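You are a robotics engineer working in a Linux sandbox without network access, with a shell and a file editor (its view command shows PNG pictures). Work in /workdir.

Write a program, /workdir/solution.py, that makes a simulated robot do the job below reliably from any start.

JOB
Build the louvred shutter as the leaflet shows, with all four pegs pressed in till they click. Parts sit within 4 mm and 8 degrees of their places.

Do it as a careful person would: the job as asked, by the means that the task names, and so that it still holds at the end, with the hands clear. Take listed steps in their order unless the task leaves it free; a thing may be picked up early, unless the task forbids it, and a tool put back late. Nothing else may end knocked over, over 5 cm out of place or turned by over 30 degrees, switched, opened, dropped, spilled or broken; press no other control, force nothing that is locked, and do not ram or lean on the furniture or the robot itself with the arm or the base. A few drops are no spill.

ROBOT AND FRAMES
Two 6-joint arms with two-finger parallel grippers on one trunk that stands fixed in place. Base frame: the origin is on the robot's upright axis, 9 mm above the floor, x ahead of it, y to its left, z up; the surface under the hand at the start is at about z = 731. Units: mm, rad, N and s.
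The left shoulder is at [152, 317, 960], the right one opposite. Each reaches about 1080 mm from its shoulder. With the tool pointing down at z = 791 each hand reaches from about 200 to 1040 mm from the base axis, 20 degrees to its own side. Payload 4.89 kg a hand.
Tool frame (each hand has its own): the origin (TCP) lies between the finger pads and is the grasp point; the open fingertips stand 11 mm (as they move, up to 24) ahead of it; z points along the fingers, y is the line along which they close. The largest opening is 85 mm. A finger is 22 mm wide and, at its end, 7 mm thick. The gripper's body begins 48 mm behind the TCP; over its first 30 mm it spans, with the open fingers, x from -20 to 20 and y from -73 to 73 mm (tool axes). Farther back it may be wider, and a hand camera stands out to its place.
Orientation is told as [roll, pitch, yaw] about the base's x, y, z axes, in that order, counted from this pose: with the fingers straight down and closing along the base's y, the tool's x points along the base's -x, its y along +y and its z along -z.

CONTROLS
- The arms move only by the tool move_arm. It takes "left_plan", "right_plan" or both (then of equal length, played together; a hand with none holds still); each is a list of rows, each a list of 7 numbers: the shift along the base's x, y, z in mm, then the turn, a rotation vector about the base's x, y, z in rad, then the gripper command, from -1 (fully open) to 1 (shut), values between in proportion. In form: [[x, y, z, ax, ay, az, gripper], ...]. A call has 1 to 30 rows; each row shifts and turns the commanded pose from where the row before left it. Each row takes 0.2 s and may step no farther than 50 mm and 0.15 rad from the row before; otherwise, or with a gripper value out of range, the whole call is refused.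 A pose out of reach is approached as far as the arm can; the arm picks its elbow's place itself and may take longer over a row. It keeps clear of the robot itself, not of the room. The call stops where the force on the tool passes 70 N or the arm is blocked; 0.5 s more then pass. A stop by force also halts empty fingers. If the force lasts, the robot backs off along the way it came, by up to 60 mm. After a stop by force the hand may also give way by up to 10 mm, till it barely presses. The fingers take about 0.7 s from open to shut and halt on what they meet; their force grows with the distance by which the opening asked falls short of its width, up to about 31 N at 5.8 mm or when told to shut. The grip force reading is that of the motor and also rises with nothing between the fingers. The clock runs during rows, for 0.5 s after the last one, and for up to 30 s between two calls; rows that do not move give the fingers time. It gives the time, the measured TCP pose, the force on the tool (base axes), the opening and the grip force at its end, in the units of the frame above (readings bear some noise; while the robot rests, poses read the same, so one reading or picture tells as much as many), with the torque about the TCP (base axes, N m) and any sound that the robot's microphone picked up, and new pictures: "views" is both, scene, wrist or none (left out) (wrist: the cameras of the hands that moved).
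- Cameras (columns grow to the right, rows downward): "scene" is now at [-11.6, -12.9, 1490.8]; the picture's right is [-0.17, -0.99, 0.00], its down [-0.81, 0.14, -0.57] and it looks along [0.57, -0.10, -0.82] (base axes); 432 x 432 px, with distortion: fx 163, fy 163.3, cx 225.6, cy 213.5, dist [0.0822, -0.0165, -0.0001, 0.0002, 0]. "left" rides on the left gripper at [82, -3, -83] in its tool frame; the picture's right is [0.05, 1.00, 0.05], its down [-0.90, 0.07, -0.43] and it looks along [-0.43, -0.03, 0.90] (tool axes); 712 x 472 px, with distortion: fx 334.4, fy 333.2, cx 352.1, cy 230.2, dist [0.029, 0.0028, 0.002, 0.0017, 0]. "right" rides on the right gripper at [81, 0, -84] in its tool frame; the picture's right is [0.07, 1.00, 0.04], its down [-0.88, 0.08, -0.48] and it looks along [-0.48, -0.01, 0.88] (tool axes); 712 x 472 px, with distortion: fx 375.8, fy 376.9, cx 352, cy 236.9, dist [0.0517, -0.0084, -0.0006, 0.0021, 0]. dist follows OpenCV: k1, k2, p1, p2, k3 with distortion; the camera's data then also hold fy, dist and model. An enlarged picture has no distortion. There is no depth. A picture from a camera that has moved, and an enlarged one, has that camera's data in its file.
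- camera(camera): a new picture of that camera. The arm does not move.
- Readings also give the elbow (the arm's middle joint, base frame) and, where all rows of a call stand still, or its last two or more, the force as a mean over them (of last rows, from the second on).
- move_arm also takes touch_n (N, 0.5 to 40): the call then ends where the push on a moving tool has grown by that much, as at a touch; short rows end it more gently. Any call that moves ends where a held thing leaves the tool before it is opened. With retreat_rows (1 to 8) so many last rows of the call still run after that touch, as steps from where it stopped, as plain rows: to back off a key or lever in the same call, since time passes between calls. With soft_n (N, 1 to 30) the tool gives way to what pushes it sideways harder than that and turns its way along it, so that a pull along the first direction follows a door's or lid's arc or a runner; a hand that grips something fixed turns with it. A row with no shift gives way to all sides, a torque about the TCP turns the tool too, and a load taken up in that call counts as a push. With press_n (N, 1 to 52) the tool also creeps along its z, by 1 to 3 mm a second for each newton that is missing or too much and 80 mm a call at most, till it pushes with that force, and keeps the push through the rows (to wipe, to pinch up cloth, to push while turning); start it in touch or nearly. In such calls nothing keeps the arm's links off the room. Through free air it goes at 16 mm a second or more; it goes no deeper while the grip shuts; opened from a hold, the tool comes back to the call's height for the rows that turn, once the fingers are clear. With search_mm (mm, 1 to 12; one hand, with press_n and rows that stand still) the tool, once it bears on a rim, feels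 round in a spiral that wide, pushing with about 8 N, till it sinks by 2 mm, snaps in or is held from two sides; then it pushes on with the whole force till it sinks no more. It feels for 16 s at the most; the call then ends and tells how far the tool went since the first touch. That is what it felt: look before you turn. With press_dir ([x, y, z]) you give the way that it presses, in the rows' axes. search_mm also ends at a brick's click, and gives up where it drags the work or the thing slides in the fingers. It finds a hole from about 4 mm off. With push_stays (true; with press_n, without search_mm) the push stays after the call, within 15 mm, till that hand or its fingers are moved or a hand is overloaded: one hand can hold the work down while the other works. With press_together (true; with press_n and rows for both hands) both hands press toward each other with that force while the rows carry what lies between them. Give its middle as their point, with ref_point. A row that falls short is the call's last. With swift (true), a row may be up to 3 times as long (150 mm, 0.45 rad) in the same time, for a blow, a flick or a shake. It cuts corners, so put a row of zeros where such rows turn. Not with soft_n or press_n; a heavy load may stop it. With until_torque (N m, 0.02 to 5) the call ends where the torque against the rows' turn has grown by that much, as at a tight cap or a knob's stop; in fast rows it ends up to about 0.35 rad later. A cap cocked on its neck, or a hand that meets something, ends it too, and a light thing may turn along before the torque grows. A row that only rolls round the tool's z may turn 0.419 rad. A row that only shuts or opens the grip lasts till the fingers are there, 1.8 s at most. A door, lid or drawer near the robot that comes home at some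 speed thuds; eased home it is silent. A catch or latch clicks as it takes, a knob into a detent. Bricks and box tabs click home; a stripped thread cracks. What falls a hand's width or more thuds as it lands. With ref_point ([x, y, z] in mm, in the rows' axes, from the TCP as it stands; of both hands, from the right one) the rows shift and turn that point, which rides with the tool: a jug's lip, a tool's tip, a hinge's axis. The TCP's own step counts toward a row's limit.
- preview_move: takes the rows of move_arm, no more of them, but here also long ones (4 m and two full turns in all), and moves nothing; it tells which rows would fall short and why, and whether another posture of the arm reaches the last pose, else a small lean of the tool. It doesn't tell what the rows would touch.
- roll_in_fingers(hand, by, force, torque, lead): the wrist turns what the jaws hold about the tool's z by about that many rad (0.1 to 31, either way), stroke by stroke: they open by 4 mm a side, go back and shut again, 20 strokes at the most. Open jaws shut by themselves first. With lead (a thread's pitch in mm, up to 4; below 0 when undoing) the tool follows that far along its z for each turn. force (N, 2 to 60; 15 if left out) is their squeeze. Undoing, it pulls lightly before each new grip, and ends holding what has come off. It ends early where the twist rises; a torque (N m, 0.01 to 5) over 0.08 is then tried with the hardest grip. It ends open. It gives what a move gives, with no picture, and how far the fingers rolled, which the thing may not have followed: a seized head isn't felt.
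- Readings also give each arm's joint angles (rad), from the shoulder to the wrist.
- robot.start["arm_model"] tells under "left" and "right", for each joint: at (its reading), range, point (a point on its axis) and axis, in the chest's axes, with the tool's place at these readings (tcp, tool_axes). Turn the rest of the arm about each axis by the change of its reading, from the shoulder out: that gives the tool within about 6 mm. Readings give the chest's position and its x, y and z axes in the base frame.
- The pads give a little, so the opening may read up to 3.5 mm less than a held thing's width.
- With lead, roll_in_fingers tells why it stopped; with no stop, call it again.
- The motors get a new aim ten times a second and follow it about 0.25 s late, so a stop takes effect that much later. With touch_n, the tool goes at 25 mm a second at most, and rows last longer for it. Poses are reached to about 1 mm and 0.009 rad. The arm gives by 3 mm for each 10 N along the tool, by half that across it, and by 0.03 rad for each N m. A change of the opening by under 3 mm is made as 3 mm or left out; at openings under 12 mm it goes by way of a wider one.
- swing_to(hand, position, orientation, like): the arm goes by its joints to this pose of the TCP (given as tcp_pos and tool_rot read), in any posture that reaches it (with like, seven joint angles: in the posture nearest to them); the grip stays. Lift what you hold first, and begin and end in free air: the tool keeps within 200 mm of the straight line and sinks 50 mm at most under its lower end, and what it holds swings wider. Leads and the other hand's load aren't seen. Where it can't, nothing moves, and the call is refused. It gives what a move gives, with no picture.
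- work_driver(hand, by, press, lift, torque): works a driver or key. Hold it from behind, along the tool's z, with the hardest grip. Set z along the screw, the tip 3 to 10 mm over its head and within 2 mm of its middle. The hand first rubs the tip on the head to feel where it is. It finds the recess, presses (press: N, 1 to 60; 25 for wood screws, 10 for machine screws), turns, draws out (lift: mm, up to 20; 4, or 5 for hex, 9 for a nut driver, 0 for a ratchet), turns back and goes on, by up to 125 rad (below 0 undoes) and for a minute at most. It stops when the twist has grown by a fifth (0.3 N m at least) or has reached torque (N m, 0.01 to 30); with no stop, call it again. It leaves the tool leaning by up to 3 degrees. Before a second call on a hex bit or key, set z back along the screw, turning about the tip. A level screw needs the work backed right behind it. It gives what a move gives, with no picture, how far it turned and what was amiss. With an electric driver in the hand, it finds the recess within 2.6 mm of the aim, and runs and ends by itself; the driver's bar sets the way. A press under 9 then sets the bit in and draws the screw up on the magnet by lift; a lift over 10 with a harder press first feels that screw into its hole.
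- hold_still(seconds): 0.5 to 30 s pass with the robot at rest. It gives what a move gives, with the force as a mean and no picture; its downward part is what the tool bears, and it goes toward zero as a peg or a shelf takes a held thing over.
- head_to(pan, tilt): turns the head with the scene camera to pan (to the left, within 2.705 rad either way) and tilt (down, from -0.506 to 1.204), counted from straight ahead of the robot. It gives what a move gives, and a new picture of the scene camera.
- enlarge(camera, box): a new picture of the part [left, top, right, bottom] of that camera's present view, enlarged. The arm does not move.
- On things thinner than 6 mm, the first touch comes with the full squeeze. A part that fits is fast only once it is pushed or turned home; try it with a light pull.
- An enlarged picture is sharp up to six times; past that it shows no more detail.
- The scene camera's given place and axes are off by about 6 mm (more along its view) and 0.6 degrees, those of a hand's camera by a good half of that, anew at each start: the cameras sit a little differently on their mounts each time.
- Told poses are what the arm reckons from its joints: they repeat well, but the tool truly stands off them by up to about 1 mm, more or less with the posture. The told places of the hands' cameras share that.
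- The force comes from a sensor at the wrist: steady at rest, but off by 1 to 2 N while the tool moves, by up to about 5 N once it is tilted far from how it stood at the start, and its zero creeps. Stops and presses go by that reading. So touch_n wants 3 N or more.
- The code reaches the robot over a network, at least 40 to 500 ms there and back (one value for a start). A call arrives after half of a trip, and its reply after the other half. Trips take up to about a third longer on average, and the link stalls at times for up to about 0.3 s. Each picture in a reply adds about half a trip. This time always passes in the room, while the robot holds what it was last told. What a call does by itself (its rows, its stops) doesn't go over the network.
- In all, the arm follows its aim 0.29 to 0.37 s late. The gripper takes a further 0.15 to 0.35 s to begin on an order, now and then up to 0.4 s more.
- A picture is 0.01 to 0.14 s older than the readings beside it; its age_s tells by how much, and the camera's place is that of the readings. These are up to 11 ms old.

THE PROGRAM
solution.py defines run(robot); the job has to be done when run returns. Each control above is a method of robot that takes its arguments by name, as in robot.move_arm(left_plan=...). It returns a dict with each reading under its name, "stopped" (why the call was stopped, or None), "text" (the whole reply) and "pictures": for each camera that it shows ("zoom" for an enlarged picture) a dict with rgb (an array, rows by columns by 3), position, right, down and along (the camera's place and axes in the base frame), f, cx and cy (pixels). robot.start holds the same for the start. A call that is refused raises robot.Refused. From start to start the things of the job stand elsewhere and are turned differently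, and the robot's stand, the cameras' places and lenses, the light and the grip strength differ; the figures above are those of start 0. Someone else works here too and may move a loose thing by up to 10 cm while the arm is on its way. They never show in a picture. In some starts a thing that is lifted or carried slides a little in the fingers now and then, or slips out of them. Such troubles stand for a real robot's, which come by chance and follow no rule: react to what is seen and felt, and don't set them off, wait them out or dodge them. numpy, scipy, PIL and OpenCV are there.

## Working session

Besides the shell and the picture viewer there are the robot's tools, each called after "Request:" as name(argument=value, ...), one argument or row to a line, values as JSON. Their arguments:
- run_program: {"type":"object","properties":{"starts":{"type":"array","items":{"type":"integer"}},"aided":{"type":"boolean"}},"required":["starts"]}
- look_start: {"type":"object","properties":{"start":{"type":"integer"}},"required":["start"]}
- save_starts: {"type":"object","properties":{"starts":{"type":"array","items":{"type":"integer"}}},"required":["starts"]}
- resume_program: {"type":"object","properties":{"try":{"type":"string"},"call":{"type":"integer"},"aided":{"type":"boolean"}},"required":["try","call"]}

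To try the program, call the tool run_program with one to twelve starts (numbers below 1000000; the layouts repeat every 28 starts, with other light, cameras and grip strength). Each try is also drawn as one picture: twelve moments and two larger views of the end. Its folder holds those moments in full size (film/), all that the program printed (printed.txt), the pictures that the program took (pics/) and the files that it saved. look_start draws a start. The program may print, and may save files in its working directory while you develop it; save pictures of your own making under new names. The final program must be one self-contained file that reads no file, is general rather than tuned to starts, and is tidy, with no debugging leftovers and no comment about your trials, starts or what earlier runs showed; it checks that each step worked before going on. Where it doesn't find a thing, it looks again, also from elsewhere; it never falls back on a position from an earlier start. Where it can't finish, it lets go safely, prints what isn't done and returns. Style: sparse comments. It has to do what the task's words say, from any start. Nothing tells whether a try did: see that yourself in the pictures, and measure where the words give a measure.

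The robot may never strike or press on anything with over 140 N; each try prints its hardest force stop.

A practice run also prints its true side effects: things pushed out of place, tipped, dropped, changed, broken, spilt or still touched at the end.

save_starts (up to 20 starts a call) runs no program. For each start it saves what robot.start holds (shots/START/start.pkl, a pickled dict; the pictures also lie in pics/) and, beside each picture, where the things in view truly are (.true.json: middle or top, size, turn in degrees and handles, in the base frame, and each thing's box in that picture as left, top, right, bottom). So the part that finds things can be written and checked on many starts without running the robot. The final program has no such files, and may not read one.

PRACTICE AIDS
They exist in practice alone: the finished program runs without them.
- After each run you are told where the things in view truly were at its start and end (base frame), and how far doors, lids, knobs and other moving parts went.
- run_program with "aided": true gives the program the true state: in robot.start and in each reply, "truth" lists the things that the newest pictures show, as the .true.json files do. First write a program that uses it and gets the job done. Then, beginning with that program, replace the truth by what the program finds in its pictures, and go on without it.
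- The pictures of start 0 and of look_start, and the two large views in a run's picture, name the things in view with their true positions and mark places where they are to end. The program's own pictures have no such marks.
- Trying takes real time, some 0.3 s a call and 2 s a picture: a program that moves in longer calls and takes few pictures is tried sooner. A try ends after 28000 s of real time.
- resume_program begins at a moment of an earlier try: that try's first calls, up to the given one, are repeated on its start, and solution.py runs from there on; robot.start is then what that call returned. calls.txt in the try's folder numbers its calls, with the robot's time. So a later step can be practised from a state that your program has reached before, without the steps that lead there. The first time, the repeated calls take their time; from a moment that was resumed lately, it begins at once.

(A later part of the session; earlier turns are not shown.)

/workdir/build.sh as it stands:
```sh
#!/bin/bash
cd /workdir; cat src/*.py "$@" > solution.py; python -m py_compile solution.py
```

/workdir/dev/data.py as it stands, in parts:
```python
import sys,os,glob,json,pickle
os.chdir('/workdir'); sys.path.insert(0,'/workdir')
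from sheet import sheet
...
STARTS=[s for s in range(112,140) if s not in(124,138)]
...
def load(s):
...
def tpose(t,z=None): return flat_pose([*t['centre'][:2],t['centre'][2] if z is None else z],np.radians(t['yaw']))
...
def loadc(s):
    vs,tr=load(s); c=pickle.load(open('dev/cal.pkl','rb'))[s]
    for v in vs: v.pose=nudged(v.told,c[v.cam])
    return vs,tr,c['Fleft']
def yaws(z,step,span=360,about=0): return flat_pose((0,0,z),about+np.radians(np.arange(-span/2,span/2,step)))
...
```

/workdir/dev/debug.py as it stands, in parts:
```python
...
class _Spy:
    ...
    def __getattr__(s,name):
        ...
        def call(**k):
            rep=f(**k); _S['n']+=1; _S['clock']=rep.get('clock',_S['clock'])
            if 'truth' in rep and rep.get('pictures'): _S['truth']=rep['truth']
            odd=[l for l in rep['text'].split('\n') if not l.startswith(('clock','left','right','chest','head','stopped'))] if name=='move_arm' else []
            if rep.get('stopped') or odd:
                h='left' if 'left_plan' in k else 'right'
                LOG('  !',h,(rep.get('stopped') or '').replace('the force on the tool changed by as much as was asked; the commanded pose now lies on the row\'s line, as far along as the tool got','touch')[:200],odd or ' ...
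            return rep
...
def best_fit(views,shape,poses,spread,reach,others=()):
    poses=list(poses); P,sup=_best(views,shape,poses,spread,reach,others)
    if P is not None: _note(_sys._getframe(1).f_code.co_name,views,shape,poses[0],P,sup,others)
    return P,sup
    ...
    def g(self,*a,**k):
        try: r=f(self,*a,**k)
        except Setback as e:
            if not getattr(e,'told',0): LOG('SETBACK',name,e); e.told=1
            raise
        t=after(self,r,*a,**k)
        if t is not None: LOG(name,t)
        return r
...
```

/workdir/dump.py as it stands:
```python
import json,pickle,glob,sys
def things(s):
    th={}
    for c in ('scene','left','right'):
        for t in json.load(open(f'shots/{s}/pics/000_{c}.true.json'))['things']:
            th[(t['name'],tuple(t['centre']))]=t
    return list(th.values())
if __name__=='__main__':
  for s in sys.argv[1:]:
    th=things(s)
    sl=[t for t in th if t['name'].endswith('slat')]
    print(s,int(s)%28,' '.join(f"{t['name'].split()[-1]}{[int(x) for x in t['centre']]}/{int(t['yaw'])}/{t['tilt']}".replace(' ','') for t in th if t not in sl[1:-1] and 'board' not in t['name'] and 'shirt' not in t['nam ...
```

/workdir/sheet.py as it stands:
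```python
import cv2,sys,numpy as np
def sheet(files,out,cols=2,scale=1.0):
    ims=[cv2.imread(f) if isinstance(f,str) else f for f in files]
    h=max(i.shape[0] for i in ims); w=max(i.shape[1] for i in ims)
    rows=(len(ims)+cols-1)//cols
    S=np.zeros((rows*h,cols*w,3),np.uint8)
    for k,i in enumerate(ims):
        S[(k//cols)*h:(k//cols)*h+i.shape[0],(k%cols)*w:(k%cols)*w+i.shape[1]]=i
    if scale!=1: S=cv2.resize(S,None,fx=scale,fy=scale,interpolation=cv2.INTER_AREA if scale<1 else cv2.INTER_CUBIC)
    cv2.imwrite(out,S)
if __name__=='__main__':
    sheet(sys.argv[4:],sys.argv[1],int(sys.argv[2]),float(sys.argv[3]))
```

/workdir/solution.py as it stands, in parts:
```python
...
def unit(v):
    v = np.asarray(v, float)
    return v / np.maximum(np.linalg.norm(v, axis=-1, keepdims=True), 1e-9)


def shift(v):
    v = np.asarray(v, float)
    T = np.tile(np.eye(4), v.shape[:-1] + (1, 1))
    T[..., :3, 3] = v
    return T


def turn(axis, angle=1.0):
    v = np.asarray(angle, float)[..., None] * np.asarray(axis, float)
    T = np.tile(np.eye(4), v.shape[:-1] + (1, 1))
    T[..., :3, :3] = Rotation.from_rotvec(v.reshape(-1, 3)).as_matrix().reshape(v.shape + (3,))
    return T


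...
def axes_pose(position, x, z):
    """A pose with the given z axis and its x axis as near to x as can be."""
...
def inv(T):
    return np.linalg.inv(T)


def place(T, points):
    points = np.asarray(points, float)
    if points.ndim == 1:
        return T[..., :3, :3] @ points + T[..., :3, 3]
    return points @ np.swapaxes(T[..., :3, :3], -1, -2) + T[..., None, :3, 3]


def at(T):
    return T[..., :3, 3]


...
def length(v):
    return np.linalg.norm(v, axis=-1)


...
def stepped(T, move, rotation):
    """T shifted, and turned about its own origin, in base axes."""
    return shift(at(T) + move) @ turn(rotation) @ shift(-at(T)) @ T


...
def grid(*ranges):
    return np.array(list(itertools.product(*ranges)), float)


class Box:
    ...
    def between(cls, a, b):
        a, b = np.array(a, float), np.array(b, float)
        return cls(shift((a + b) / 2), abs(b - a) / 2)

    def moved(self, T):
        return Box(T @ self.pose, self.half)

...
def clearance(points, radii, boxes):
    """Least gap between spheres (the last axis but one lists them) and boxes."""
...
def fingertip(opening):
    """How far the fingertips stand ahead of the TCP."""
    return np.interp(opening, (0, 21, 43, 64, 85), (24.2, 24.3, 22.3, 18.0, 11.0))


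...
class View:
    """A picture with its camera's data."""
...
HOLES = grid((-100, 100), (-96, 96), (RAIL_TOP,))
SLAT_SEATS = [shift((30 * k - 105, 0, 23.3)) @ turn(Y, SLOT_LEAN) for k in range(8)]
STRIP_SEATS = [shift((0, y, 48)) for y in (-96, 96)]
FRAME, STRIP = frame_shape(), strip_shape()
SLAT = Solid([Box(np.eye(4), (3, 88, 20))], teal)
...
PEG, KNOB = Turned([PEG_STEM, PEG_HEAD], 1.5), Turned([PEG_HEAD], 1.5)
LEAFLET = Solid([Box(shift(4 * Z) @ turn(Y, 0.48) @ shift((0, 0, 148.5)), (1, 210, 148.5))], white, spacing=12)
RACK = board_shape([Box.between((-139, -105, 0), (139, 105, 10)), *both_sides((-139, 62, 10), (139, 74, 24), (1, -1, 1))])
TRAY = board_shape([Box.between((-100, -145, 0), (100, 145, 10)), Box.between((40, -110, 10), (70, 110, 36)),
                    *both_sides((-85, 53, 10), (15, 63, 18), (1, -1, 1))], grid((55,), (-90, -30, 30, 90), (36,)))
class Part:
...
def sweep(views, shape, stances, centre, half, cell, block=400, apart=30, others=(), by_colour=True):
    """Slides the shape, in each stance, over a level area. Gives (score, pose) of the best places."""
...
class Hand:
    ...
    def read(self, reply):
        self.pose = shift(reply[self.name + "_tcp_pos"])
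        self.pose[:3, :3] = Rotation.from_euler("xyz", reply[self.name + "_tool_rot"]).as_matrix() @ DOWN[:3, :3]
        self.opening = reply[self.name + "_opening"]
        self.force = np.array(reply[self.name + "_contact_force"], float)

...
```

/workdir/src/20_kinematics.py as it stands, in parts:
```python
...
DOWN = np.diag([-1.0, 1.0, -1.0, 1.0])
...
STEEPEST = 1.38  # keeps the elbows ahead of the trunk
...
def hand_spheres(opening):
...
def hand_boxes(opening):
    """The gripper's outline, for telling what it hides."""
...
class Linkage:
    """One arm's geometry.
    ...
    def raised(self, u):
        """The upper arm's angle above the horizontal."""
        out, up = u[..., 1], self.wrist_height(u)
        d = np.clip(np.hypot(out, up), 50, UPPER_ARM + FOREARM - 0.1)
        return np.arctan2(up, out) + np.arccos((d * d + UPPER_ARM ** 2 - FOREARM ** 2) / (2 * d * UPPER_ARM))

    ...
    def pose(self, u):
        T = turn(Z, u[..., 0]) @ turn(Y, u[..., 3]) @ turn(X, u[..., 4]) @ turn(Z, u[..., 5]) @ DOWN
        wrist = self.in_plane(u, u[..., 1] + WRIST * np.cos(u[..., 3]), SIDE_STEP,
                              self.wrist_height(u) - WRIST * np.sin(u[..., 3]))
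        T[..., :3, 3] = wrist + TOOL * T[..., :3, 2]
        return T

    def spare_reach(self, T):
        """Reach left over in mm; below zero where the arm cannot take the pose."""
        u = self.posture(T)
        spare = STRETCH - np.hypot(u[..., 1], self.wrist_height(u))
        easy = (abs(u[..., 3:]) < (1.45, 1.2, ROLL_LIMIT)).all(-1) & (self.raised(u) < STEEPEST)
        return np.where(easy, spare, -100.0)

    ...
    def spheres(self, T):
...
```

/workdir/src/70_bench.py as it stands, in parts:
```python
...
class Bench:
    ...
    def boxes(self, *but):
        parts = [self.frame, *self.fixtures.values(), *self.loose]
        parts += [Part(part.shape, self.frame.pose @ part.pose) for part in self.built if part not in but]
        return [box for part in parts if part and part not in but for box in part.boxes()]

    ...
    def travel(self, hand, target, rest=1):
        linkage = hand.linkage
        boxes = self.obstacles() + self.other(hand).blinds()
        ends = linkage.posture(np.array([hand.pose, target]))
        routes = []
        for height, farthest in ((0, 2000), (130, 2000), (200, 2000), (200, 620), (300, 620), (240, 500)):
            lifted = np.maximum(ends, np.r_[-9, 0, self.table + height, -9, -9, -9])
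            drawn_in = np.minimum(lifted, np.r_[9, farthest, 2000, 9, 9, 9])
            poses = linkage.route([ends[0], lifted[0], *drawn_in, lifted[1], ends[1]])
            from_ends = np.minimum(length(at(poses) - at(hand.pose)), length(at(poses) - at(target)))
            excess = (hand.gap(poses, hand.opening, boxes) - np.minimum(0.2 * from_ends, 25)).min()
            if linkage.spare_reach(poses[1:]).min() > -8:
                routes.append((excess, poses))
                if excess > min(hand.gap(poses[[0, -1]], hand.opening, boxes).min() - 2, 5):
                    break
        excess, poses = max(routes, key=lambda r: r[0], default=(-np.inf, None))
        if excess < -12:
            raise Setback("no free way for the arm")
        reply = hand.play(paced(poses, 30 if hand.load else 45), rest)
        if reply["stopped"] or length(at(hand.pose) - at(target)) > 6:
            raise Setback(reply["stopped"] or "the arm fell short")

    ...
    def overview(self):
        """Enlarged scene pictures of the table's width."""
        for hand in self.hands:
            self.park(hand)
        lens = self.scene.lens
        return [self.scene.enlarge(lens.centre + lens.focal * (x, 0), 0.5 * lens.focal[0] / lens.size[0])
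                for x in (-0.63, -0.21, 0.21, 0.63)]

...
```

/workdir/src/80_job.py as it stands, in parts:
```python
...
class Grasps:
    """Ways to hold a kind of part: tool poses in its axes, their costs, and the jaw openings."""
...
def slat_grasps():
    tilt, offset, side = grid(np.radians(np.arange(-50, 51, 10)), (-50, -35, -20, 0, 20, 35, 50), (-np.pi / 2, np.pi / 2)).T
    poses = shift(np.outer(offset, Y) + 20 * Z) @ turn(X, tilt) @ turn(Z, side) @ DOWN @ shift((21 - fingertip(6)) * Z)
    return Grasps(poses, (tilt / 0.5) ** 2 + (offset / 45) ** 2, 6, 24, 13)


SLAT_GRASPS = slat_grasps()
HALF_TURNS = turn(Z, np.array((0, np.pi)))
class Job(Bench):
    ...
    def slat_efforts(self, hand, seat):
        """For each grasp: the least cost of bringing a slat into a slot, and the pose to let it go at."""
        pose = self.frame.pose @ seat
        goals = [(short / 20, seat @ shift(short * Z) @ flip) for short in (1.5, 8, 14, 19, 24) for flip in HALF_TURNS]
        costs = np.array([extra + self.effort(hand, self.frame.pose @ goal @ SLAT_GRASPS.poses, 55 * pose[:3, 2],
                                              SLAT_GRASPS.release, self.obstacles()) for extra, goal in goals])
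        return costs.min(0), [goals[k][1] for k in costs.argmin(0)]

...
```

```bash
cd /workdir && python - <<'E'
s=open('src/20_kinematics.py').read()
s=s.replace("def spare_reach(self, T):","def spare_reach(self, T, steepest=STEEPEST):").replace("(self.raised(u) < STEEPEST)","(self.raised(u) < steepest)")
open('src/20_kinematics.py','w').write(s)
s=open('src/70_bench.py').read()
s=s.replace("if linkage.spare_reach(poses[1:]).min() > -8:","if linkage.spare_reach(poses[1:], max(STEEPEST, *linkage.raised(ends)) + 0.05).min() > -8:")
open('src/70_bench.py','w').write(s)
E
cat > dev/mock.py <<'E'
"""Kinematic stand-in for the robot with a flat-shaded renderer, for dry runs."""
import sys,os,pickle,glob,time,numpy as np,cv2
from scipy.spatial.transform import Rotation
os.chdir('/workdir'); cv2.setNumThreads(1)
for f in sorted(glob.glob('src/[1-4]*.py')): exec(compile(open(f).read(),f,'exec'))
def faces(box,col):
    return [(place(box.pose,np.array([u+a+b,u-a+b,u-a-b,u+a-b])*box.half),box.pose[:3,:3]@u,col) for u in np.r_[np.eye(3),-np.eye(3)] for a in[np.roll(abs(u),1)] for b in[np.cross(u,a)]]
RING=turn(Z,np.arange(16)*np.pi/8)[:,:3,0]
def disc(P,c,r,col,s=1): return [(place(P,c+r*RING+.15*s*Z),s*P[:3,2],col)]
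def pegfaces(P):
    pr=[(-19,2),(-15,3.85),(5,3.85),(5,8),(16.5,8),(19,6)]; col=(170,70,35); o=disc(P,19*Z,6,col)+disc(P,-19*Z,2,col,-1)
    for (z,r),(z2,r2) in zip(pr,pr[1:]):
        for a,b in zip(RING,np.roll(RING,-1,0)):
            q=place(P,[z*Z+r*a,z*Z+r*b,z2*Z+r2*b,z2*Z+r2*a]); o.append((q,unit(np.cross(q[1]-q[0],q[3]-q[0])),col))
    return o
class Mock:
    class Refused(Exception): pass
    def __init__(s,n):
        s.st=pickle.load(open(f'shots/{n%28}/start.pkl','rb')); W=pickle.load(open('dev/worlds.pkl','rb'))[n%28]
        s.F,s.tray,s.rack,s.leaf=W['F'],W['tray'],W['rack'],W['leaf']; s.tz=s.F[2,3]
        s.parts=[[k,P] for k in('slat','strip','peg') for P in W[k]]
        s.lens={k:View(p) for k,p in s.st['pictures'].items()}; s.T={}; s.op={}; s.held={}; s.M={}; s.clock=0; s.calls=0; s.pics=0
        for h in('left','right'):
            T=shift(s.st[h+'_tcp_pos']); T[:3,:3]=Rotation.from_euler('xyz',s.st[h+'_tool_rot']).as_matrix(); s.T[h]=T@DOWN; s.op[h]=85; s.held[h]=None; s.M[h]=inv(s.T[h])@s.lens[h].told
        s.head=s.lens['scene'].told; s.start=dict(s.st); s.hook=None; s.bumps=[]
    def world(s):
        wh=(235,232,225); o=faces(Box.between((480,-900,s.tz-30),(1400,1400,s.tz)),(170,125,70))
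        for sh,P,c in((FRAME,s.F,wh),(LEAFLET,s.leaf,wh)): o+=[f for b in Part(sh,P).boxes() for f in faces(b,c)]
        for sh,P,cs in((TRAY,s.tray,[(205,165,95),(235,200,120),(120,70,50),(120,70,50)]),(RACK,s.rack,[(205,165,95),(100,65,50),(100,65,50)])): o+=[f for b,c in zip(Part(sh,P).boxes(),cs) for f in faces(b,c)]
        for h in HOLES: o+=disc(s.F,h,4.3,(10,10,10))
        for y in(-90,-30,30,90): o+=disc(s.tray,np.array((55,y,36)),4.3,(10,10,10))
        for S in SLAT_SEATS:
            for k in(-1,1): o.append((place(s.F,[(S[0,3]+x,k*y,42.15) for x,y in((6.7,76),(6.7,89),(19.3,89),(19.3,76))]),Z,(70,65,60)))
        for k,P in s.parts:
            if k=='slat': o+=faces(SLAT.boxes[0].moved(P),(50,180,185))
            if k=='strip': o+=faces(STRIP.boxes[0].moved(P),wh)+[disc(P,np.array((x,0,6*z)),4.3,(10,10,10),z)[0] for x in(-100,100) for z in(-1,1)]
            if k=='peg': o+=pegfaces(P)
        for h in s.T: o+=[f for b in hand_boxes(s.op[h]) for f in faces(b.moved(s.T[h]),(40,40,42))]
        return o
    def render(s,C,f,c,size,dist=None):
        W,H=size; im=np.full((H,W,3),60,np.float32); zb=np.zeros((H,W),np.float32); eye=at(C)
        for q,n,col in s.world():
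            if (eye-q[0])@n<=0: continue
            q=(q-eye)@C[:3,:3]; m=n@C[:3,:3]; r=[]
            for a,b in zip(q,np.roll(q,-1,0)):
                if a[2]>8: r.append(a)
                if (a[2]>8)!=(b[2]>8): r.append(a+(b-a)*(8-a[2])/(b[2]-a[2]))
            if len(r)<3: continue
            r=np.array(r); p=r[:,:2]/r[:,2:]*f+c
            x0,y0=np.maximum(np.floor(p.min(0)),0).astype(int); x1,y1=np.minimum(np.ceil(p.max(0))+1,size).astype(int)
            if x1<=x0 or y1<=y0: continue
            xs,ys=np.arange(x0,x1,dtype=np.float32)[None],np.arange(y0,y1,dtype=np.float32)[:,None]
            e=np.roll(p,-1,0)-p; sg=np.sign((p[:,0]*e[:,1]-p[:,1]*e[:,0]).sum()); ok=True
            for a,d in zip(p,unit(e)*sg): ok=ok&(float(d[0])*(ys-float(a[1]))>=float(d[1])*(xs-float(a[0])))
            iz=((xs-c[0])/f*m[0]+m[2]).astype(np.float32)/float(m@q[0])+((ys-c[1])/f*m[1]).astype(np.float32)/float(m@q[0]); ok&=iz>zb[y0:y1,x0:x1]
            zb[y0:y1,x0:x1][ok]=iz[ok]; im[y0:y1,x0:x1][ok]=np.array(col)*(.55+.42*n[2]+.08*n[1])
        return cv2.GaussianBlur(im,None,.8).clip(0,255).astype(np.uint8)
    def pic(s,cam,box=None):
        L=s.lens[cam]; C=s.head if cam=='scene' else s.T[cam]@s.M[cam]; f,c=L.focal[0],L.centre; s.pics+=1
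        if box is not None: k=L.size[0]/(box[2]-box[0]); f,c=f*k,(c-box[:2])*k
        return dict(rgb=s.render(C,f,c,L.size),position=at(C),right=C[:3,0],down=C[:3,1],along=C[:3,2],f=f,cx=c[0],cy=c[1])
    def reply(s,stopped=None,text=''):
        s.calls+=1; d=dict(stopped=stopped,text='clock: 0'+text,clock=s.clock,pictures={})
        for h,T in s.T.items(): d.update({h+'_tcp_pos':at(T).round(1),h+'_tool_rot':Rotation.from_matrix((T@DOWN)[:3,:3]).as_euler('xyz').round(3),h+'_opening':round(s.op[h],1),h+'_contact_force':[0,0,0]})
        return d
    def camera(s,camera): return dict(text='',pictures={camera:s.pic(camera)})
    def enlarge(s,camera,box): return dict(text='',pictures={'zoom':s.pic(camera,np.array(box))})
    def head_to(s,pan,tilt):
        s.head=axes_pose(at(s.head),turn(Z,pan)[:3,:3]@-Y,(turn(Z,pan)@turn(Y,tilt))[:3,0]); return {**s.reply(),'pictures':{'scene':s.pic('scene')}}
    def solids(s,but=None): return [b for sh,P in[(FRAME,s.F),(LEAFLET,s.leaf),(TRAY,s.tray),(RACK,s.rack)]+[(SH[p[0]],p[1]) for p in s.parts if p is not but and p[0]!='peg'] for b in Part(sh,P).boxes()]+[Box.between((300,-2000,0),(2000,2000,s.tz))]
    def settle(s,p):
        L=inv(s.F)@p[1]
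        if p[0]=='slat':
            for S in SLAT_SEATS:
                d=inv(S)@L
                if abs(d[0,3])<3 and abs(d[1,3])<1.5 and abs(d[2,3])<30 and abs(d[0,0])>.99: p[1]=shift(-d[2,3]*(s.F@S)[:3,2])@p[1]
    def move_arm(s,touch_n=None,press_n=None,press_dir=None,search_mm=None,**plans):
        (key,rows),=plans.items(); h=key[:-5]; rows=np.array(rows); assert 0<len(rows)<=30 and length(rows[:,:3]).max()<=50 and length(rows[:,3:6]).max()<=.15 and abs(rows[:,6]).max()<=1,rows
        if s.hook: s.hook(s,h,rows)
        for r in rows:
            s.clock+=.2; s.T[h]=T=stepped(s.T[h],r[:3],r[3:6]); want=42.6*(1-r[6]); H=s.held[h]
            if H: H[0][1]=T@H[1]
            if H and want>s.op[h]+2: s.held[h]=None; s.settle(H[0]); H=None
            if not H:
                for p in s.parts if want<s.op[h]-1 else ():
                    b=SH[p[0]].boxes[-1]; q=place(inv(T)@p[1]@b.pose,grid(*[np.linspace(-x,x,int(x/1.5)+2) for x in b.half])) if p[0]!='peg' else place(inv(T)@p[1],[z*Z+8*a for z in(5,8,11,14,16.5) for a in RING])
                    q=q[(abs(q[:,0])<11)&(q[:,2]<24.3)&(q[:,2]>-13)&(abs(q[:,1])<s.op[h]/2+.5)]
                    if len(q) and np.ptp(q[:,1])>want:
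                        G=shift((0,-(q[:,1].max()+q[:,1].min())/2,0))@inv(T)@p[1]; s.held[h]=(p,G); want=np.ptp(q[:,1])-1; break
                s.op[h]=want
            pts,rad=hand_spheres(s.op[h]+(2 if s.held[h] else 0)); g=min(clearance(place(T[None],pts),rad,s.solids())[0],clearance(*Linkage(1 if h=='left' else -1,(60,420 if h=='left' else -420,960)).spheres(T[None]),s.solids())[0])
            if g<-.6: s.bumps.append((s.calls,h,round(g,1)))
            if not s.held[h] and s.op[h]<3:
                for p in s.parts:
                    if p[0]!='peg' or p[1][2,2]<.95: continue
                    q=place(inv(p[1])@T,pts[rad==1]); q=q[length(q[:,:2])<6]; L=at(inv(s.F)@p[1])
                    if len(q) and q[:,2].min()<(20 if not press_n else 30) and length(HOLES[:,:2]-L[:2]).min()<2.5:
                        d=q[:,2].min()-20+(L[2]-49 if press_n else 0); s.T[h]=shift(-d*Z)@T
                        if press_n: p[1]=shift((49-L[2])*Z)@p[1]; return s.reply(None,'\nsound: a click' if L[2]>49.5 else '')
                        if touch_n: return s.reply('the force on the tool changed by as much as was asked')
        s.clock+=.7; return s.reply()
    def verdict(s):
        L=[(k,inv(s.F)@P) for k,P in s.parts]
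        ok=lambda kind,seats,ax:sum(any(k==kind and length(at(P)-at(S))<3 and abs(P[:3,ax]@S[:3,ax])>.99 for k,P in L) for S in seats)
        return ok('slat',SLAT_SEATS,0),ok('strip',STRIP_SEATS,0),ok('peg',shift(HOLES+7*Z),2)
SH=dict(slat=SLAT,strip=STRIP,peg=PEG)
def one(a):
    n,hook=a; m=Mock(n); d=f'/tmp/mock/{n}'; os.system(f'rm -rf {d}; mkdir -p {d}'); src=open('solution.py').read()
    if hook: g=dict(globals()); exec(open('dev/hooks.py').read(),g); m.hook=g[hook](m,np.random.default_rng(n))
    os.chdir(d); g={}; t=time.time(); exec(compile(src,'/workdir/solution.py','exec'),g); g['run'](m); os.chdir('/workdir')
    print(n,m.verdict(),f'{m.calls}c {m.pics}p {time.time()-t:.0f}s',open(d+'/log.txt').read().count('SETBACK') or '',m.bumps[:3] or '',flush=True)
if __name__=='__main__':
    from multiprocessing import Pool
    Pool(2,maxtasksperchild=1).map(one,[(int(a),os.environ.get('HOOK')) for a in sys.argv[1:]],1)
E
cat > dev/mkworlds.py <<'E'
from data import *
import dump
G=pickle.load(open('dev/pegs.pkl','rb')); W={}
for s in STARTS:
    vs,tr,F=loadc(s); tz=tr['frame'][0]['centre'][2]-23; lv=[v for v in vs if v.label=='leaf']
    c=sweep(lv,LEAFLET,yaws(tz,4,80),np.r_[F[:2,3]+[200,0],tz+130],200,10,block=100,apart=60)
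    P,sup=best_fit(lv,LEAFLET,[x[1] for x in c[:2]],(20,20,2,1e-3,.01,.06),20,Part(FRAME,F).boxes())
    W[s%28]=dict(F=tpose(tr['frame'][0],tz),tray=tpose(tr['peg board'][0],tz),rack=tpose(tr['slat board'][0],tz),leaf=P,slat=[tpose(t) for t in tr['slat']],strip=[tpose(t) for t in tr['strip']],peg=G[s])
    for i,t in enumerate(tr['strip']):
        if t['tilt']>2:
            V=[v for v in vs if v.label in('strip','strip2')]; Q,su=best_fit(V,STRIP,[tpose(t)@turn(X,np.radians(k*t['tilt'])) for k in(-1,1)],(2,2,2,.05,.03,.03),4); W[s%28]['strip'][i]=Q; print('tipped',s,t['tilt'],su,inv(W[s%28]['tray'])@Q)
    print(s,round(sup,2),end='; ')
pickle.dump(W,open('dev/worlds.pkl','wb'))
E
cd dev; export OMP_NUM_THREADS=1 OPENBLAS_NUM_THREADS=1; python mkworlds.py; cd ..; ./build.sh dev/debug.py; python dev/mock.py 0 1; tail -20 /tmp/mock/0/log.txt
```

```text
112 0.66; 113 0.63; 114 0.71; 115 0.59; 116 0.67; 117 0.6; 118 0.69; 119 0.52; 120 0.69; 121 0.74; 122 0.68; 123 0.65; 125 0.76; 126 0.57; 127 0.73; 128 0.72; 129 0.72; 130 0.78; 131 0.73; 132 0.7; 133 0.71; 134 0.66; tipped 135 33 0.8459035013726636 [[   0.01   -0.85   -0.52 -105.08]
 [   1.      0.01    0.     30.97]
 [  -0.     -0.52    0.85   17.05]
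 [   0.      0.      0.      1.  ]]
135 0.68; 136 0.67; 137 0.67; 139 0.75; EXC e "/workdir/solution.py", line 1045, in plan_slat
    raise Setback("no way to bring a slat to its slot")
Setback: no way to bring a slat to its slot

1 (7, 0, 0) 88c 39p 31s 1 
EXC e "/workdir/solution.py", line 1045, in plan_slat
    raise Setback("no way to bring a slat to its slot")
Setback: no way to bring a slat to its slot

0 (7, 0, 0) 88c 39p 38s 1 
  File "/workdir/solution.py", line 1168, in run
    try: _run(_Spy(robot))
         ~~~~^^^^^^^^^^^^^
  File "/workdir/solution.py", line 1101, in run
    job.set_slat()
    ~~~~~~~~~~~~^^
  File "/workdir/solution.py", line 1149, in g
    try: r=f(self,*a,**k)
           ~^^^^^^^^^^^^^
  File "/workdir/solution.py", line 1077, in set_slat
    hand, slat, grasp, goal = self.plan_slat()
                              ~~~~~~~~~~~~~~^^
  File "/workdir/solution.py", line 1149, in g
    try: r=f(self,*a,**k)
           ~^^^^^^^^^^^^^
  File "/workdir/solution.py", line 1045, in plan_slat
    raise Setback("no way to bring a slat to its slot")
Setback: no way to bring a slat to its slot

[126 214s r38] end
```

```bash
cd /workdir && python - <<'E'
s=open('src/80_job.py').read()
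a=s.index('    tilt, offset, side = grid'); b=s.index('SLAT_GRASPS = ')
s=s[:a]+'''    tilt, offset, side, depth = grid(np.radians(np.arange(-50, 51, 10)), (-50, -35, -20, 0, 20, 35, 50),
                                     (-np.pi / 2, np.pi / 2), (21, 10)).T
    poses = shift(np.outer(offset, Y) + 20 * Z) @ turn(X, tilt) @ turn(Z, side) @ DOWN @ shift(np.outer(depth - fingertip(6), Z))
    return Grasps(poses, (tilt / 0.5) ** 2 + (offset / 45) ** 2 + (21 - depth) / 8, 6, 24, 13)


'''+s[b:]
s=s.replace("for short in (1.5, 8, 14, 19, 24)","for short in (1.5, 10, 18, 26, 31)")
open('src/80_job.py','w').write(s)
E
export OMP_NUM_THREADS=1 OPENBLAS_NUM_THREADS=1; ./build.sh dev/debug.py; python dev/mock.py 0 1; grep plan_ /tmp/mock/0/log.txt
```

```text
1 (7, 0, 0) 99c 42p 39s  
0 (7, 0, 0) 99c 42p 56s  
[33 55s r24] plan_slat left [856.  285.  773.1] grasp [ 0.   0.6 23.2] tilt -10 camside 1 goal [-104.1    0.    24.5]
[47 81s r32] plan_slat left [852.1 249.  773.1] grasp [ 0.   0.6 23.2] tilt -10 camside 1 goal [-74.1   0.   24.5]
[60 102s r38] plan_slat left [846.9 213.  773.1] grasp [ 0.  20.6 23.2] tilt -10 camside 1 goal [-44.1   0.   24.5]
[73 122s r44] plan_slat left [841.9 177.  773.1] grasp [ 0.   1.1 23. ] tilt -20 camside 1 goal [-14.1   0.   24.5]
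[86 143s r48] plan_slat left [861.  320.  773.1] grasp [ 0.   1.1 23. ] tilt -20 camside 1 goal [15.9  0.  24.5]
[99 166s r52] plan_slat right [832.9 106.  773.1] grasp [ 0.  20.6 23.2] tilt -10 camside 1 goal [45.9  0.  24.5]
[113 194s r54] plan_slat right [837.9 142.  773.1] grasp [ 0.  21.1 23. ] tilt -20 camside 1 goal [85.3  0.  38. ]
[126 215s r55] plan_slat right [828.9  70.  773.1] grasp [ 0.  22.5 34. ] tilt -10 camside 1 goal [122.8   0.   48.7]
```

Request:
run_program(
  starts=[0],
  aided=true,
)

```text
start 0: the program ran to its end; ended at 343 s after 156 calls; force stops 0; side effects: none; picture: runs/013_start0/film.png
truly, at the start (base frame, mm): white shutter frame middle [745.0, -117.0, 754.0], turned -104.0 degrees; teal slat middle [861.0, 320.0, 761.0], turned 83.0 degrees; teal slat middle [856.0, 284.0, 761.0], turned 83.0 degrees; teal slat middle [852.0, 249.0, 761.0], turned 83.0 degrees; teal slat middle [847.0, 213.0, 761.0], turned 83.0 degrees; teal slat middle [843.0, 177.0, 761.0], turned 83.0 degrees; teal slat middle [838.0, 141.0, 761.0], turned 83.0 degrees; teal slat middle [833.0, 106.0, 761.0], turned 83.0 degrees; teal slat middle [829.0, 70.0, 761.0], turned 83.0 degrees; white cover strip middle [719.0, -363.0, 755.0], turned 162.0 degrees; white cover strip middle [726.0, -441.0, 755.0], turned 168.0 degrees; wooden peg middle [664.0, -493.0, 762.0], turned -67.0 degrees; wooden peg middle [720.0, -513.0, 762.0], turned 133.0 degrees; wooden peg middle [537.0, -420.0, 739.0], turned 125.0 degrees; peg board middle [710.0, -451.0, 749.0], turned -109.0 degrees
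truly, at the end (base frame, mm): white shutter frame middle [745.0, -117.0, 754.0], turned -104.0 degrees; teal slat middle [735.0, -144.0, 771.0], turned 76.0 degrees; teal slat middle [763.0, -44.0, 753.0], turned 76.0 degrees; teal slat middle [771.0, -15.0, 753.0], turned 76.0 degrees; teal slat middle [755.0, -73.0, 753.0], turned 76.0 degrees; teal slat middle [846.0, 177.0, 761.0], turned 82.0 degrees; teal slat middle [726.0, -189.0, 753.0], turned 76.0 degrees; teal slat middle [729.0, -173.0, 771.0], turned 75.0 degrees; teal slat middle [718.0, -219.0, 753.0], turned 76.0 degrees; white cover strip middle [719.0, -363.0, 755.0], turned 162.0 degrees; white cover strip middle [726.0, -441.0, 755.0], turned 168.0 degrees; wooden peg middle [882.0, -546.0, 739.0], turned -158.0 degrees; wooden peg middle [537.0, -420.0, 739.0], turned 125.0 degrees; folded red t-shirt middle [879.0, 600.0, 762.0], turned -100.0 degrees; folded red t-shirt middle [888.0, 590.0, 741.0], turned -103.0 degrees; peg board middle [710.0, -451.0, 749.0], turned -109.0 degrees
```

```bash
cd /workdir && sed 's/  */ /g;s/{.touch_n.: \([0-9]*\)}/t\1/' runs/013_start0/log.txt | grep -v calibrate | cut -c1-170 | head -90
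```

```text
[7 8s r10] fit spot_frame FRAME 0.76 d [ 1.1 -1.1 -1.7] r[ 0.2 0.3 177.8] true [-2.6 0.7 15.7]
[8 8s r13] fit find_leaflet LEAFLET 0.70 d [-15.2 -2.4 3.8] r[0. 0.2 0.9] 
[31 64s r67] fit find_leaflet LEAFLET 0.70 d [-13.9 -2.9 2.9] r[0. 0.2 1. ] 
[31 64s r70] fit find_board TRAY 0.74 d [-1.8 0.1 -0.2] r[-0. 0. -1.1] 
[33 72s r80] fit find_board RACK 0.65 d [-2. 1. -1.] r[-0. 0. -1.4] 
[33 72s r80] survey [ 744.4 -117.7 730.2] r[ -0. 0. -104.3] loose ['ST', 'ST', 'SL', 'SL', 'SL', 'SL', 'SL', 'SL', 'SL', 'SL'] ['LEAFLET', 'TRAY', 'RACK']
[33 72s r88] plan_slat left [851.1 248.5 760.1] grasp [ 0. 0.6 23.2] tilt -10 camside 1 goal [-104.1 0. 24.5]
[36 93s r104] fit take SLAT 0.66 d [ 0.4 -1.4 -0. ] r[-0. 0.6 0. ] true [0.1 0.6 0.9]
[38 98s r108] line t6 short [0.1 0.6 0.2] F[ 0.4 -0.1 -0.7]
[39 99s r110] jaws left 0 -> 6.1
[42 105s r119] fit set_slat SLAT 0.81 d [ 0.4 -0.5 -0.1] r[-0.1 0.2 -0. ] true [-0.1 0.4 0.6]
[42 105s r120] fit check_frame FRAME 0.82 d [0.1 0.5 0.9] r[-0. 0.1 -0. ] true [-0.9 -0.1 22.8]
[44 110s r126] line t4 short [ 0.9 -0.8 -0.4] F[ 0.4 1.8 -2.6] load [-104.8 1. 25.9] r[ 54. -0. 171.4]
[45 111s r127] jaws left 13 -> 12.9
[47 114s r137] plan_slat left [855.8 284.3 760.1] grasp [ 0. 0.6 23.2] tilt -10 camside 1 goal [-74.1 0. 24.5]
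[49 125s r145] fit take SLAT 0.69 d [ 0.1 -1.6 -0.2] r[0. 1. 0.1] true [-0.4 1.3 1.2]
[51 130s r148] line t6 short [-0.4 0.3 0.3] F[0.8 0. 0.1]
[52 132s r150] jaws left 0 -> 6.1
[55 138s r159] fit set_slat SLAT 0.62 d [ 0.6 0. -0.3] r[-0.1 -0.1 -0.1] true [-0.8 0.4 -2.3]
[55 138s r159] fit check_frame FRAME 0.80 d [-0.3 -0.2 0.7] r[-0. 0. -0.] true [-0.6 0.1 23. ]
[57 142s r166] line t4 short [-0.2 -0.2 0.5] F[ 1.2 1.1 -1.4] load [-74.1 -0.3 25.8] r[ 54.7 0. 171.5]
[58 144s r168] jaws left 13 -> 12.9
[60 146s r176] plan_slat left [846.3 212.7 760.1] grasp [ 0. 20.6 23.2] tilt -10 camside 1 goal [-44.1 0. 24.5]
[62 155s r182] fit take SLAT 0.76 d [ 0.5 -1.5 -0. ] r[-0. 0.3 0. ] true [-0.1 0.9 0.9]
[64 160s r185] line t6 short [-0.1 0.5 0. ] F[ 0. -0.4 -0.5]
[65 161s r187] jaws left 0 -> 6.1
[68 167s r195] fit set_slat SLAT 0.59 d [0.4 0. 0. ] r[ 0. 0.1 -0.2] true [-0.4 0.8 0.6]
[68 167s r195] fit check_frame FRAME 0.78 d [ 0. -0. 1.1] r[-0.1 0. 0. ] true [-0.6 0.1 22.7]
[70 172s r202] line t4 short [ 0.2 -0.1 -0.7] F[ 0.4 1.6 -2.1] load [-44.6 0.3 25.2] r[ -54.4 -0.3 -171.6]
[71 173s r204] jaws left 13 -> 12.9
[73 175s r210] plan_slat left [842.2 177.1 760.2] grasp [ 0. 1.1 23. ] tilt -20 camside 1 goal [-14.1 0. 24.5]
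[75 183s r216] fit take SLAT 0.83 d [-0. -0.9 -0. ] r[-0. -0. -0.1] true [0. 0.1 0.9]
[77 188s r219] line t6 short [-0.2 -0. -0.5] F[ 0.4 -0.7 -0.5]
[78 190s r221] jaws left 0 -> 6.1
[79 191s r224] ! left stopped in row 6 (left hand): the held thing left the tool; the commanded pose is now the measured one F [0.4, -0.9, -2.0] op 0.0
[81 196s r229] fit set_slat SLAT 0.00 d [-0. -0. 0.] r[-0. -0. -0.] true [ 24.8 1.1 -70.1]
[81 196s r229] fit check_frame FRAME 0.73 d [-0.2 0.1 0.9] r[-0. 0. 0.] true [-0.4 0.1 22.8]
[83 200s r232] line t4 short [-0.2 0.1 -0.4] F[ 1. 0.7 -2.3] load [-14.2 -0. 25. ] r[ -53.9 0.2 -171.4]
[84 202s r234] jaws left 13 -> 12.9
[86 203s r239] plan_slat left [860.4 320. 760.1] grasp [ 0. 1.1 23. ] tilt -20 camside 1 goal [15.9 0. 24.5]
[88 211s r245] fit take SLAT 0.89 d [ 0.5 -1.5 -0. ] r[-0. 0. 0.1] true [-0.4 0.9 1. ]
[90 216s r249] line t6 short [ 0.2 -0.1 0.3] F[ 0.4 0. -0.8]
[91 218s r251] jaws left 0 -> 6.1
[94 225s r262] fit set_slat SLAT 0.76 d [ 0.5 -0.7 -0.2] r[-0. 0. -0.] true [-0.8 1.1 1.2]
[94 225s r262] fit check_frame FRAME 0.67 d [-0.2 0.1 1. ] r[-0. 0. 0.] true [-0.3 -0. 22.8]
[96 228s r266] ! left stopped in row 4 (left hand): touch F [0.8, 0.8, -3.0] op 6.1
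[96 228s r266] line t4 short [13.1 -0.6 35.8] F[ 0.8 0.8 -3. ] load [37.3 0.1 57. ] r[ -54.4 -0.2 -171.5]
[98 231s r270] ! left stopped in row 5 (left hand): touch F [1.2, 1.8, -2.4] op 6.1
[98 231s r270] line t4 short [12.1 0.3 34.2] F[ 1.2 1.8 -2.4] load [36.9 -1.5 55.1] r[ 53.9 -0.4 171.6]
[100 234s r277] ! left stopped in row 5 (left hand): touch F [0.9, 1.4, -2.4] op 6.1
[100 234s r277] line t4 short [11. 0.1 30.3] F[ 0.9 1.4 -2.4] load [34.4 1.3 51.9] r[ 53.8 0.4 171.5]
[102 238s r282] ! left stopped in row 6 (left hand): touch F [0.5, 1.7, -3.0] op 6.1
[102 238s r282] line t4 short [10.8 0.4 29.6] F[ 0.5 1.7 -3. ] load [34.2 -2.3 51.1] r[ -54.4 -0. -171.2]
[104 241s r287] ! left stopped in row 7 (left hand): touch F [1.3, 1.4, -2.7] op 6.1
[104 241s r287] line t4 short [ 8.3 -0.6 25. ] F[ 1.3 1.4 -2.7] load [30.4 1.7 47.4] r[ 53.7 0.6 171.5]
[105 243s r289] jaws left 13 -> 12.9
[107 244s r293] plan_slat right [832.6 105.2 760.1] grasp [ 0. 20.6 23.2] tilt -10 camside 1 goal [45.9 0. 24.5]
[110 259s r304] fit take SLAT 0.76 d [ 0.9 -0.8 -0.3] r[ 0. -0.7 0. ] true [-0. 0.5 1.2]
[112 264s r307] line t6 short [ 0.2 0.5 -0.8] F[0. 0.4 0.1]
[113 265s r309] jaws right 0 -> 6.1
[116 272s r318] fit set_slat SLAT 0.76 d [0.4 0.1 0.2] r[0.6 0.1 0.1] true [-0.5 0.7 -1.6]
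[116 272s r318] fit check_frame FRAME 0.80 d [ 0.7 -0.5 0.3] r[-0.1 -0.1 -0. ] true [-0.9 0.4 23.5]
[118 275s r322] ! right stopped in row 4 (right hand): touch F [1.4, -0.6, -0.1] op 6.1
[118 275s r322] line t4 short [ 7. -0.6 38.5] F[ 1.4 -0.6 -0.1] load [67.9 -0. 57.1] r[ 54.4 0.5 171.3]
[120 277s r327] ! right stopped in row 4 (right hand): touch F [1.1, 0.1, 0.6] op 6.1
[120 277s r327] line t4 short [ 7.6 0.2 37.5] F[1.1 0.1 0.6] load [67.9 -0.7 56.3] r[ 53.9 -0.5 171.7]
[122 280s r334] ! right stopped in row 4 (right hand): touch F [1.3, 0.1, 0.6] op 6.1
[122 280s r334] line t4 short [ 6.4 0.1 35.9] F[1.3 0.1 0.6] load [66.8 1. 54.7] r[ 53.8 0.3 171.7]
[124 283s r339] ! right stopped in row 5 (right hand): touch F [1.4, 0.1, -0.3] op 6.1
[124 283s r339] line t4 short [ 6.8 0.1 33.5] F[ 1.4 0.1 -0.3] load [65.5 -1.8 52.8] r[ -53.8 -0.2 -171.8]
[126 286s r344] ! right stopped in row 6 (right hand): touch F [1.4, -0.9, 0.5] op 6.1
[126 286s r344] line t4 short [ 5.6 -0.7 30.3] F[ 1.4 -0.9 0.5] load [62.9 2.4 50.4] r[ 54. 0.3 171.6]
[127 288s r348] jaws right 13 -> 12.9
[129 290s r351] plan_slat right [837.3 141. 760.1] grasp [ 0. 21.1 23. ] tilt -20 camside 1 goal [85.3 0. 38. ]
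[131 295s r355] fit take SLAT 0.85 d [ 0.5 0. -0.1] r[-0. 0. 0.] true [ 0.6 -0.6 1. ]
[133 300s r358] line t6 short [0.3 0.1 0.9] F[-0.1 1. -0.3]
[134 301s r360] jaws right 0 -> 6.1
[137 308s r369] fit set_slat SLAT 0.85 d [ 0.3 -1.4 -1. ] r[-0.1 -0. -0. ] true [0.2 0.7 1.3]
[137 308s r369] fit check_frame FRAME 0.68 d [-0.4 0.3 0.1] r[-0. -0. 0.] true [-0.5 0.2 23.6]
[139 311s r375] line t4 short [-0. -0.1 0.1] F[ 1.4 -0.1 -0.2] load [85.2 -0.1 38.4] r[ 54.3 0.3 171.5]
[140 313s r377] jaws right 13 -> 12.9
[142 315s r380] plan_slat right [828. 69.4 760.1] grasp [ 0. 22.5 34. ] tilt -10 camside 1 goal [122.8 0. 48.7]
[144 319s r383] fit take SLAT 0.73 d [ 1. -0.7 -0.3] r[ 0.1 -0.7 -0. ] true [ 0.7 -0.1 1.3]
[146 324s r387] line t6 short [-0.3 0.3 0.2] F[-0.3 0.6 0.2]
[147 326s r388] jaws right 0 -> 6.1
[150 333s r399] fit set_slat SLAT 0.81 d [ 0.2 -0.4 -1.1] r[1. 0.1 0. ] true [0. 0.8 0.2]
[150 333s r399] fit check_frame FRAME 0.74 d [ 0.2 -0.2 0.2] r[-0.1 -0.1 -0.1] true [-0.7 0.3 23.5]
[152 336s r403] line t4 short [ 0.1 0.3 -0. ] F[ 1.5 -0.8 0.6] load [123. 0.1 48.8] r[ 53.7 0.3 171.7]
[153 337s r406] jaws right 13 -> 12.9
[156 343s r411] end
```

```bash
cd /workdir && python - <<'E'
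import cv2,glob
from sheet import sheet
r='runs/013_start0/'
ims=[cv2.imread(r+f) for f in('o088_SLAT0.jpg','o094_SLAT0.jpg','o116_SLAT0.jpg','o116_FRAME0.jpg')]
sheet(ims,'v/a.png',2)
E
```

```text
(no output)
```

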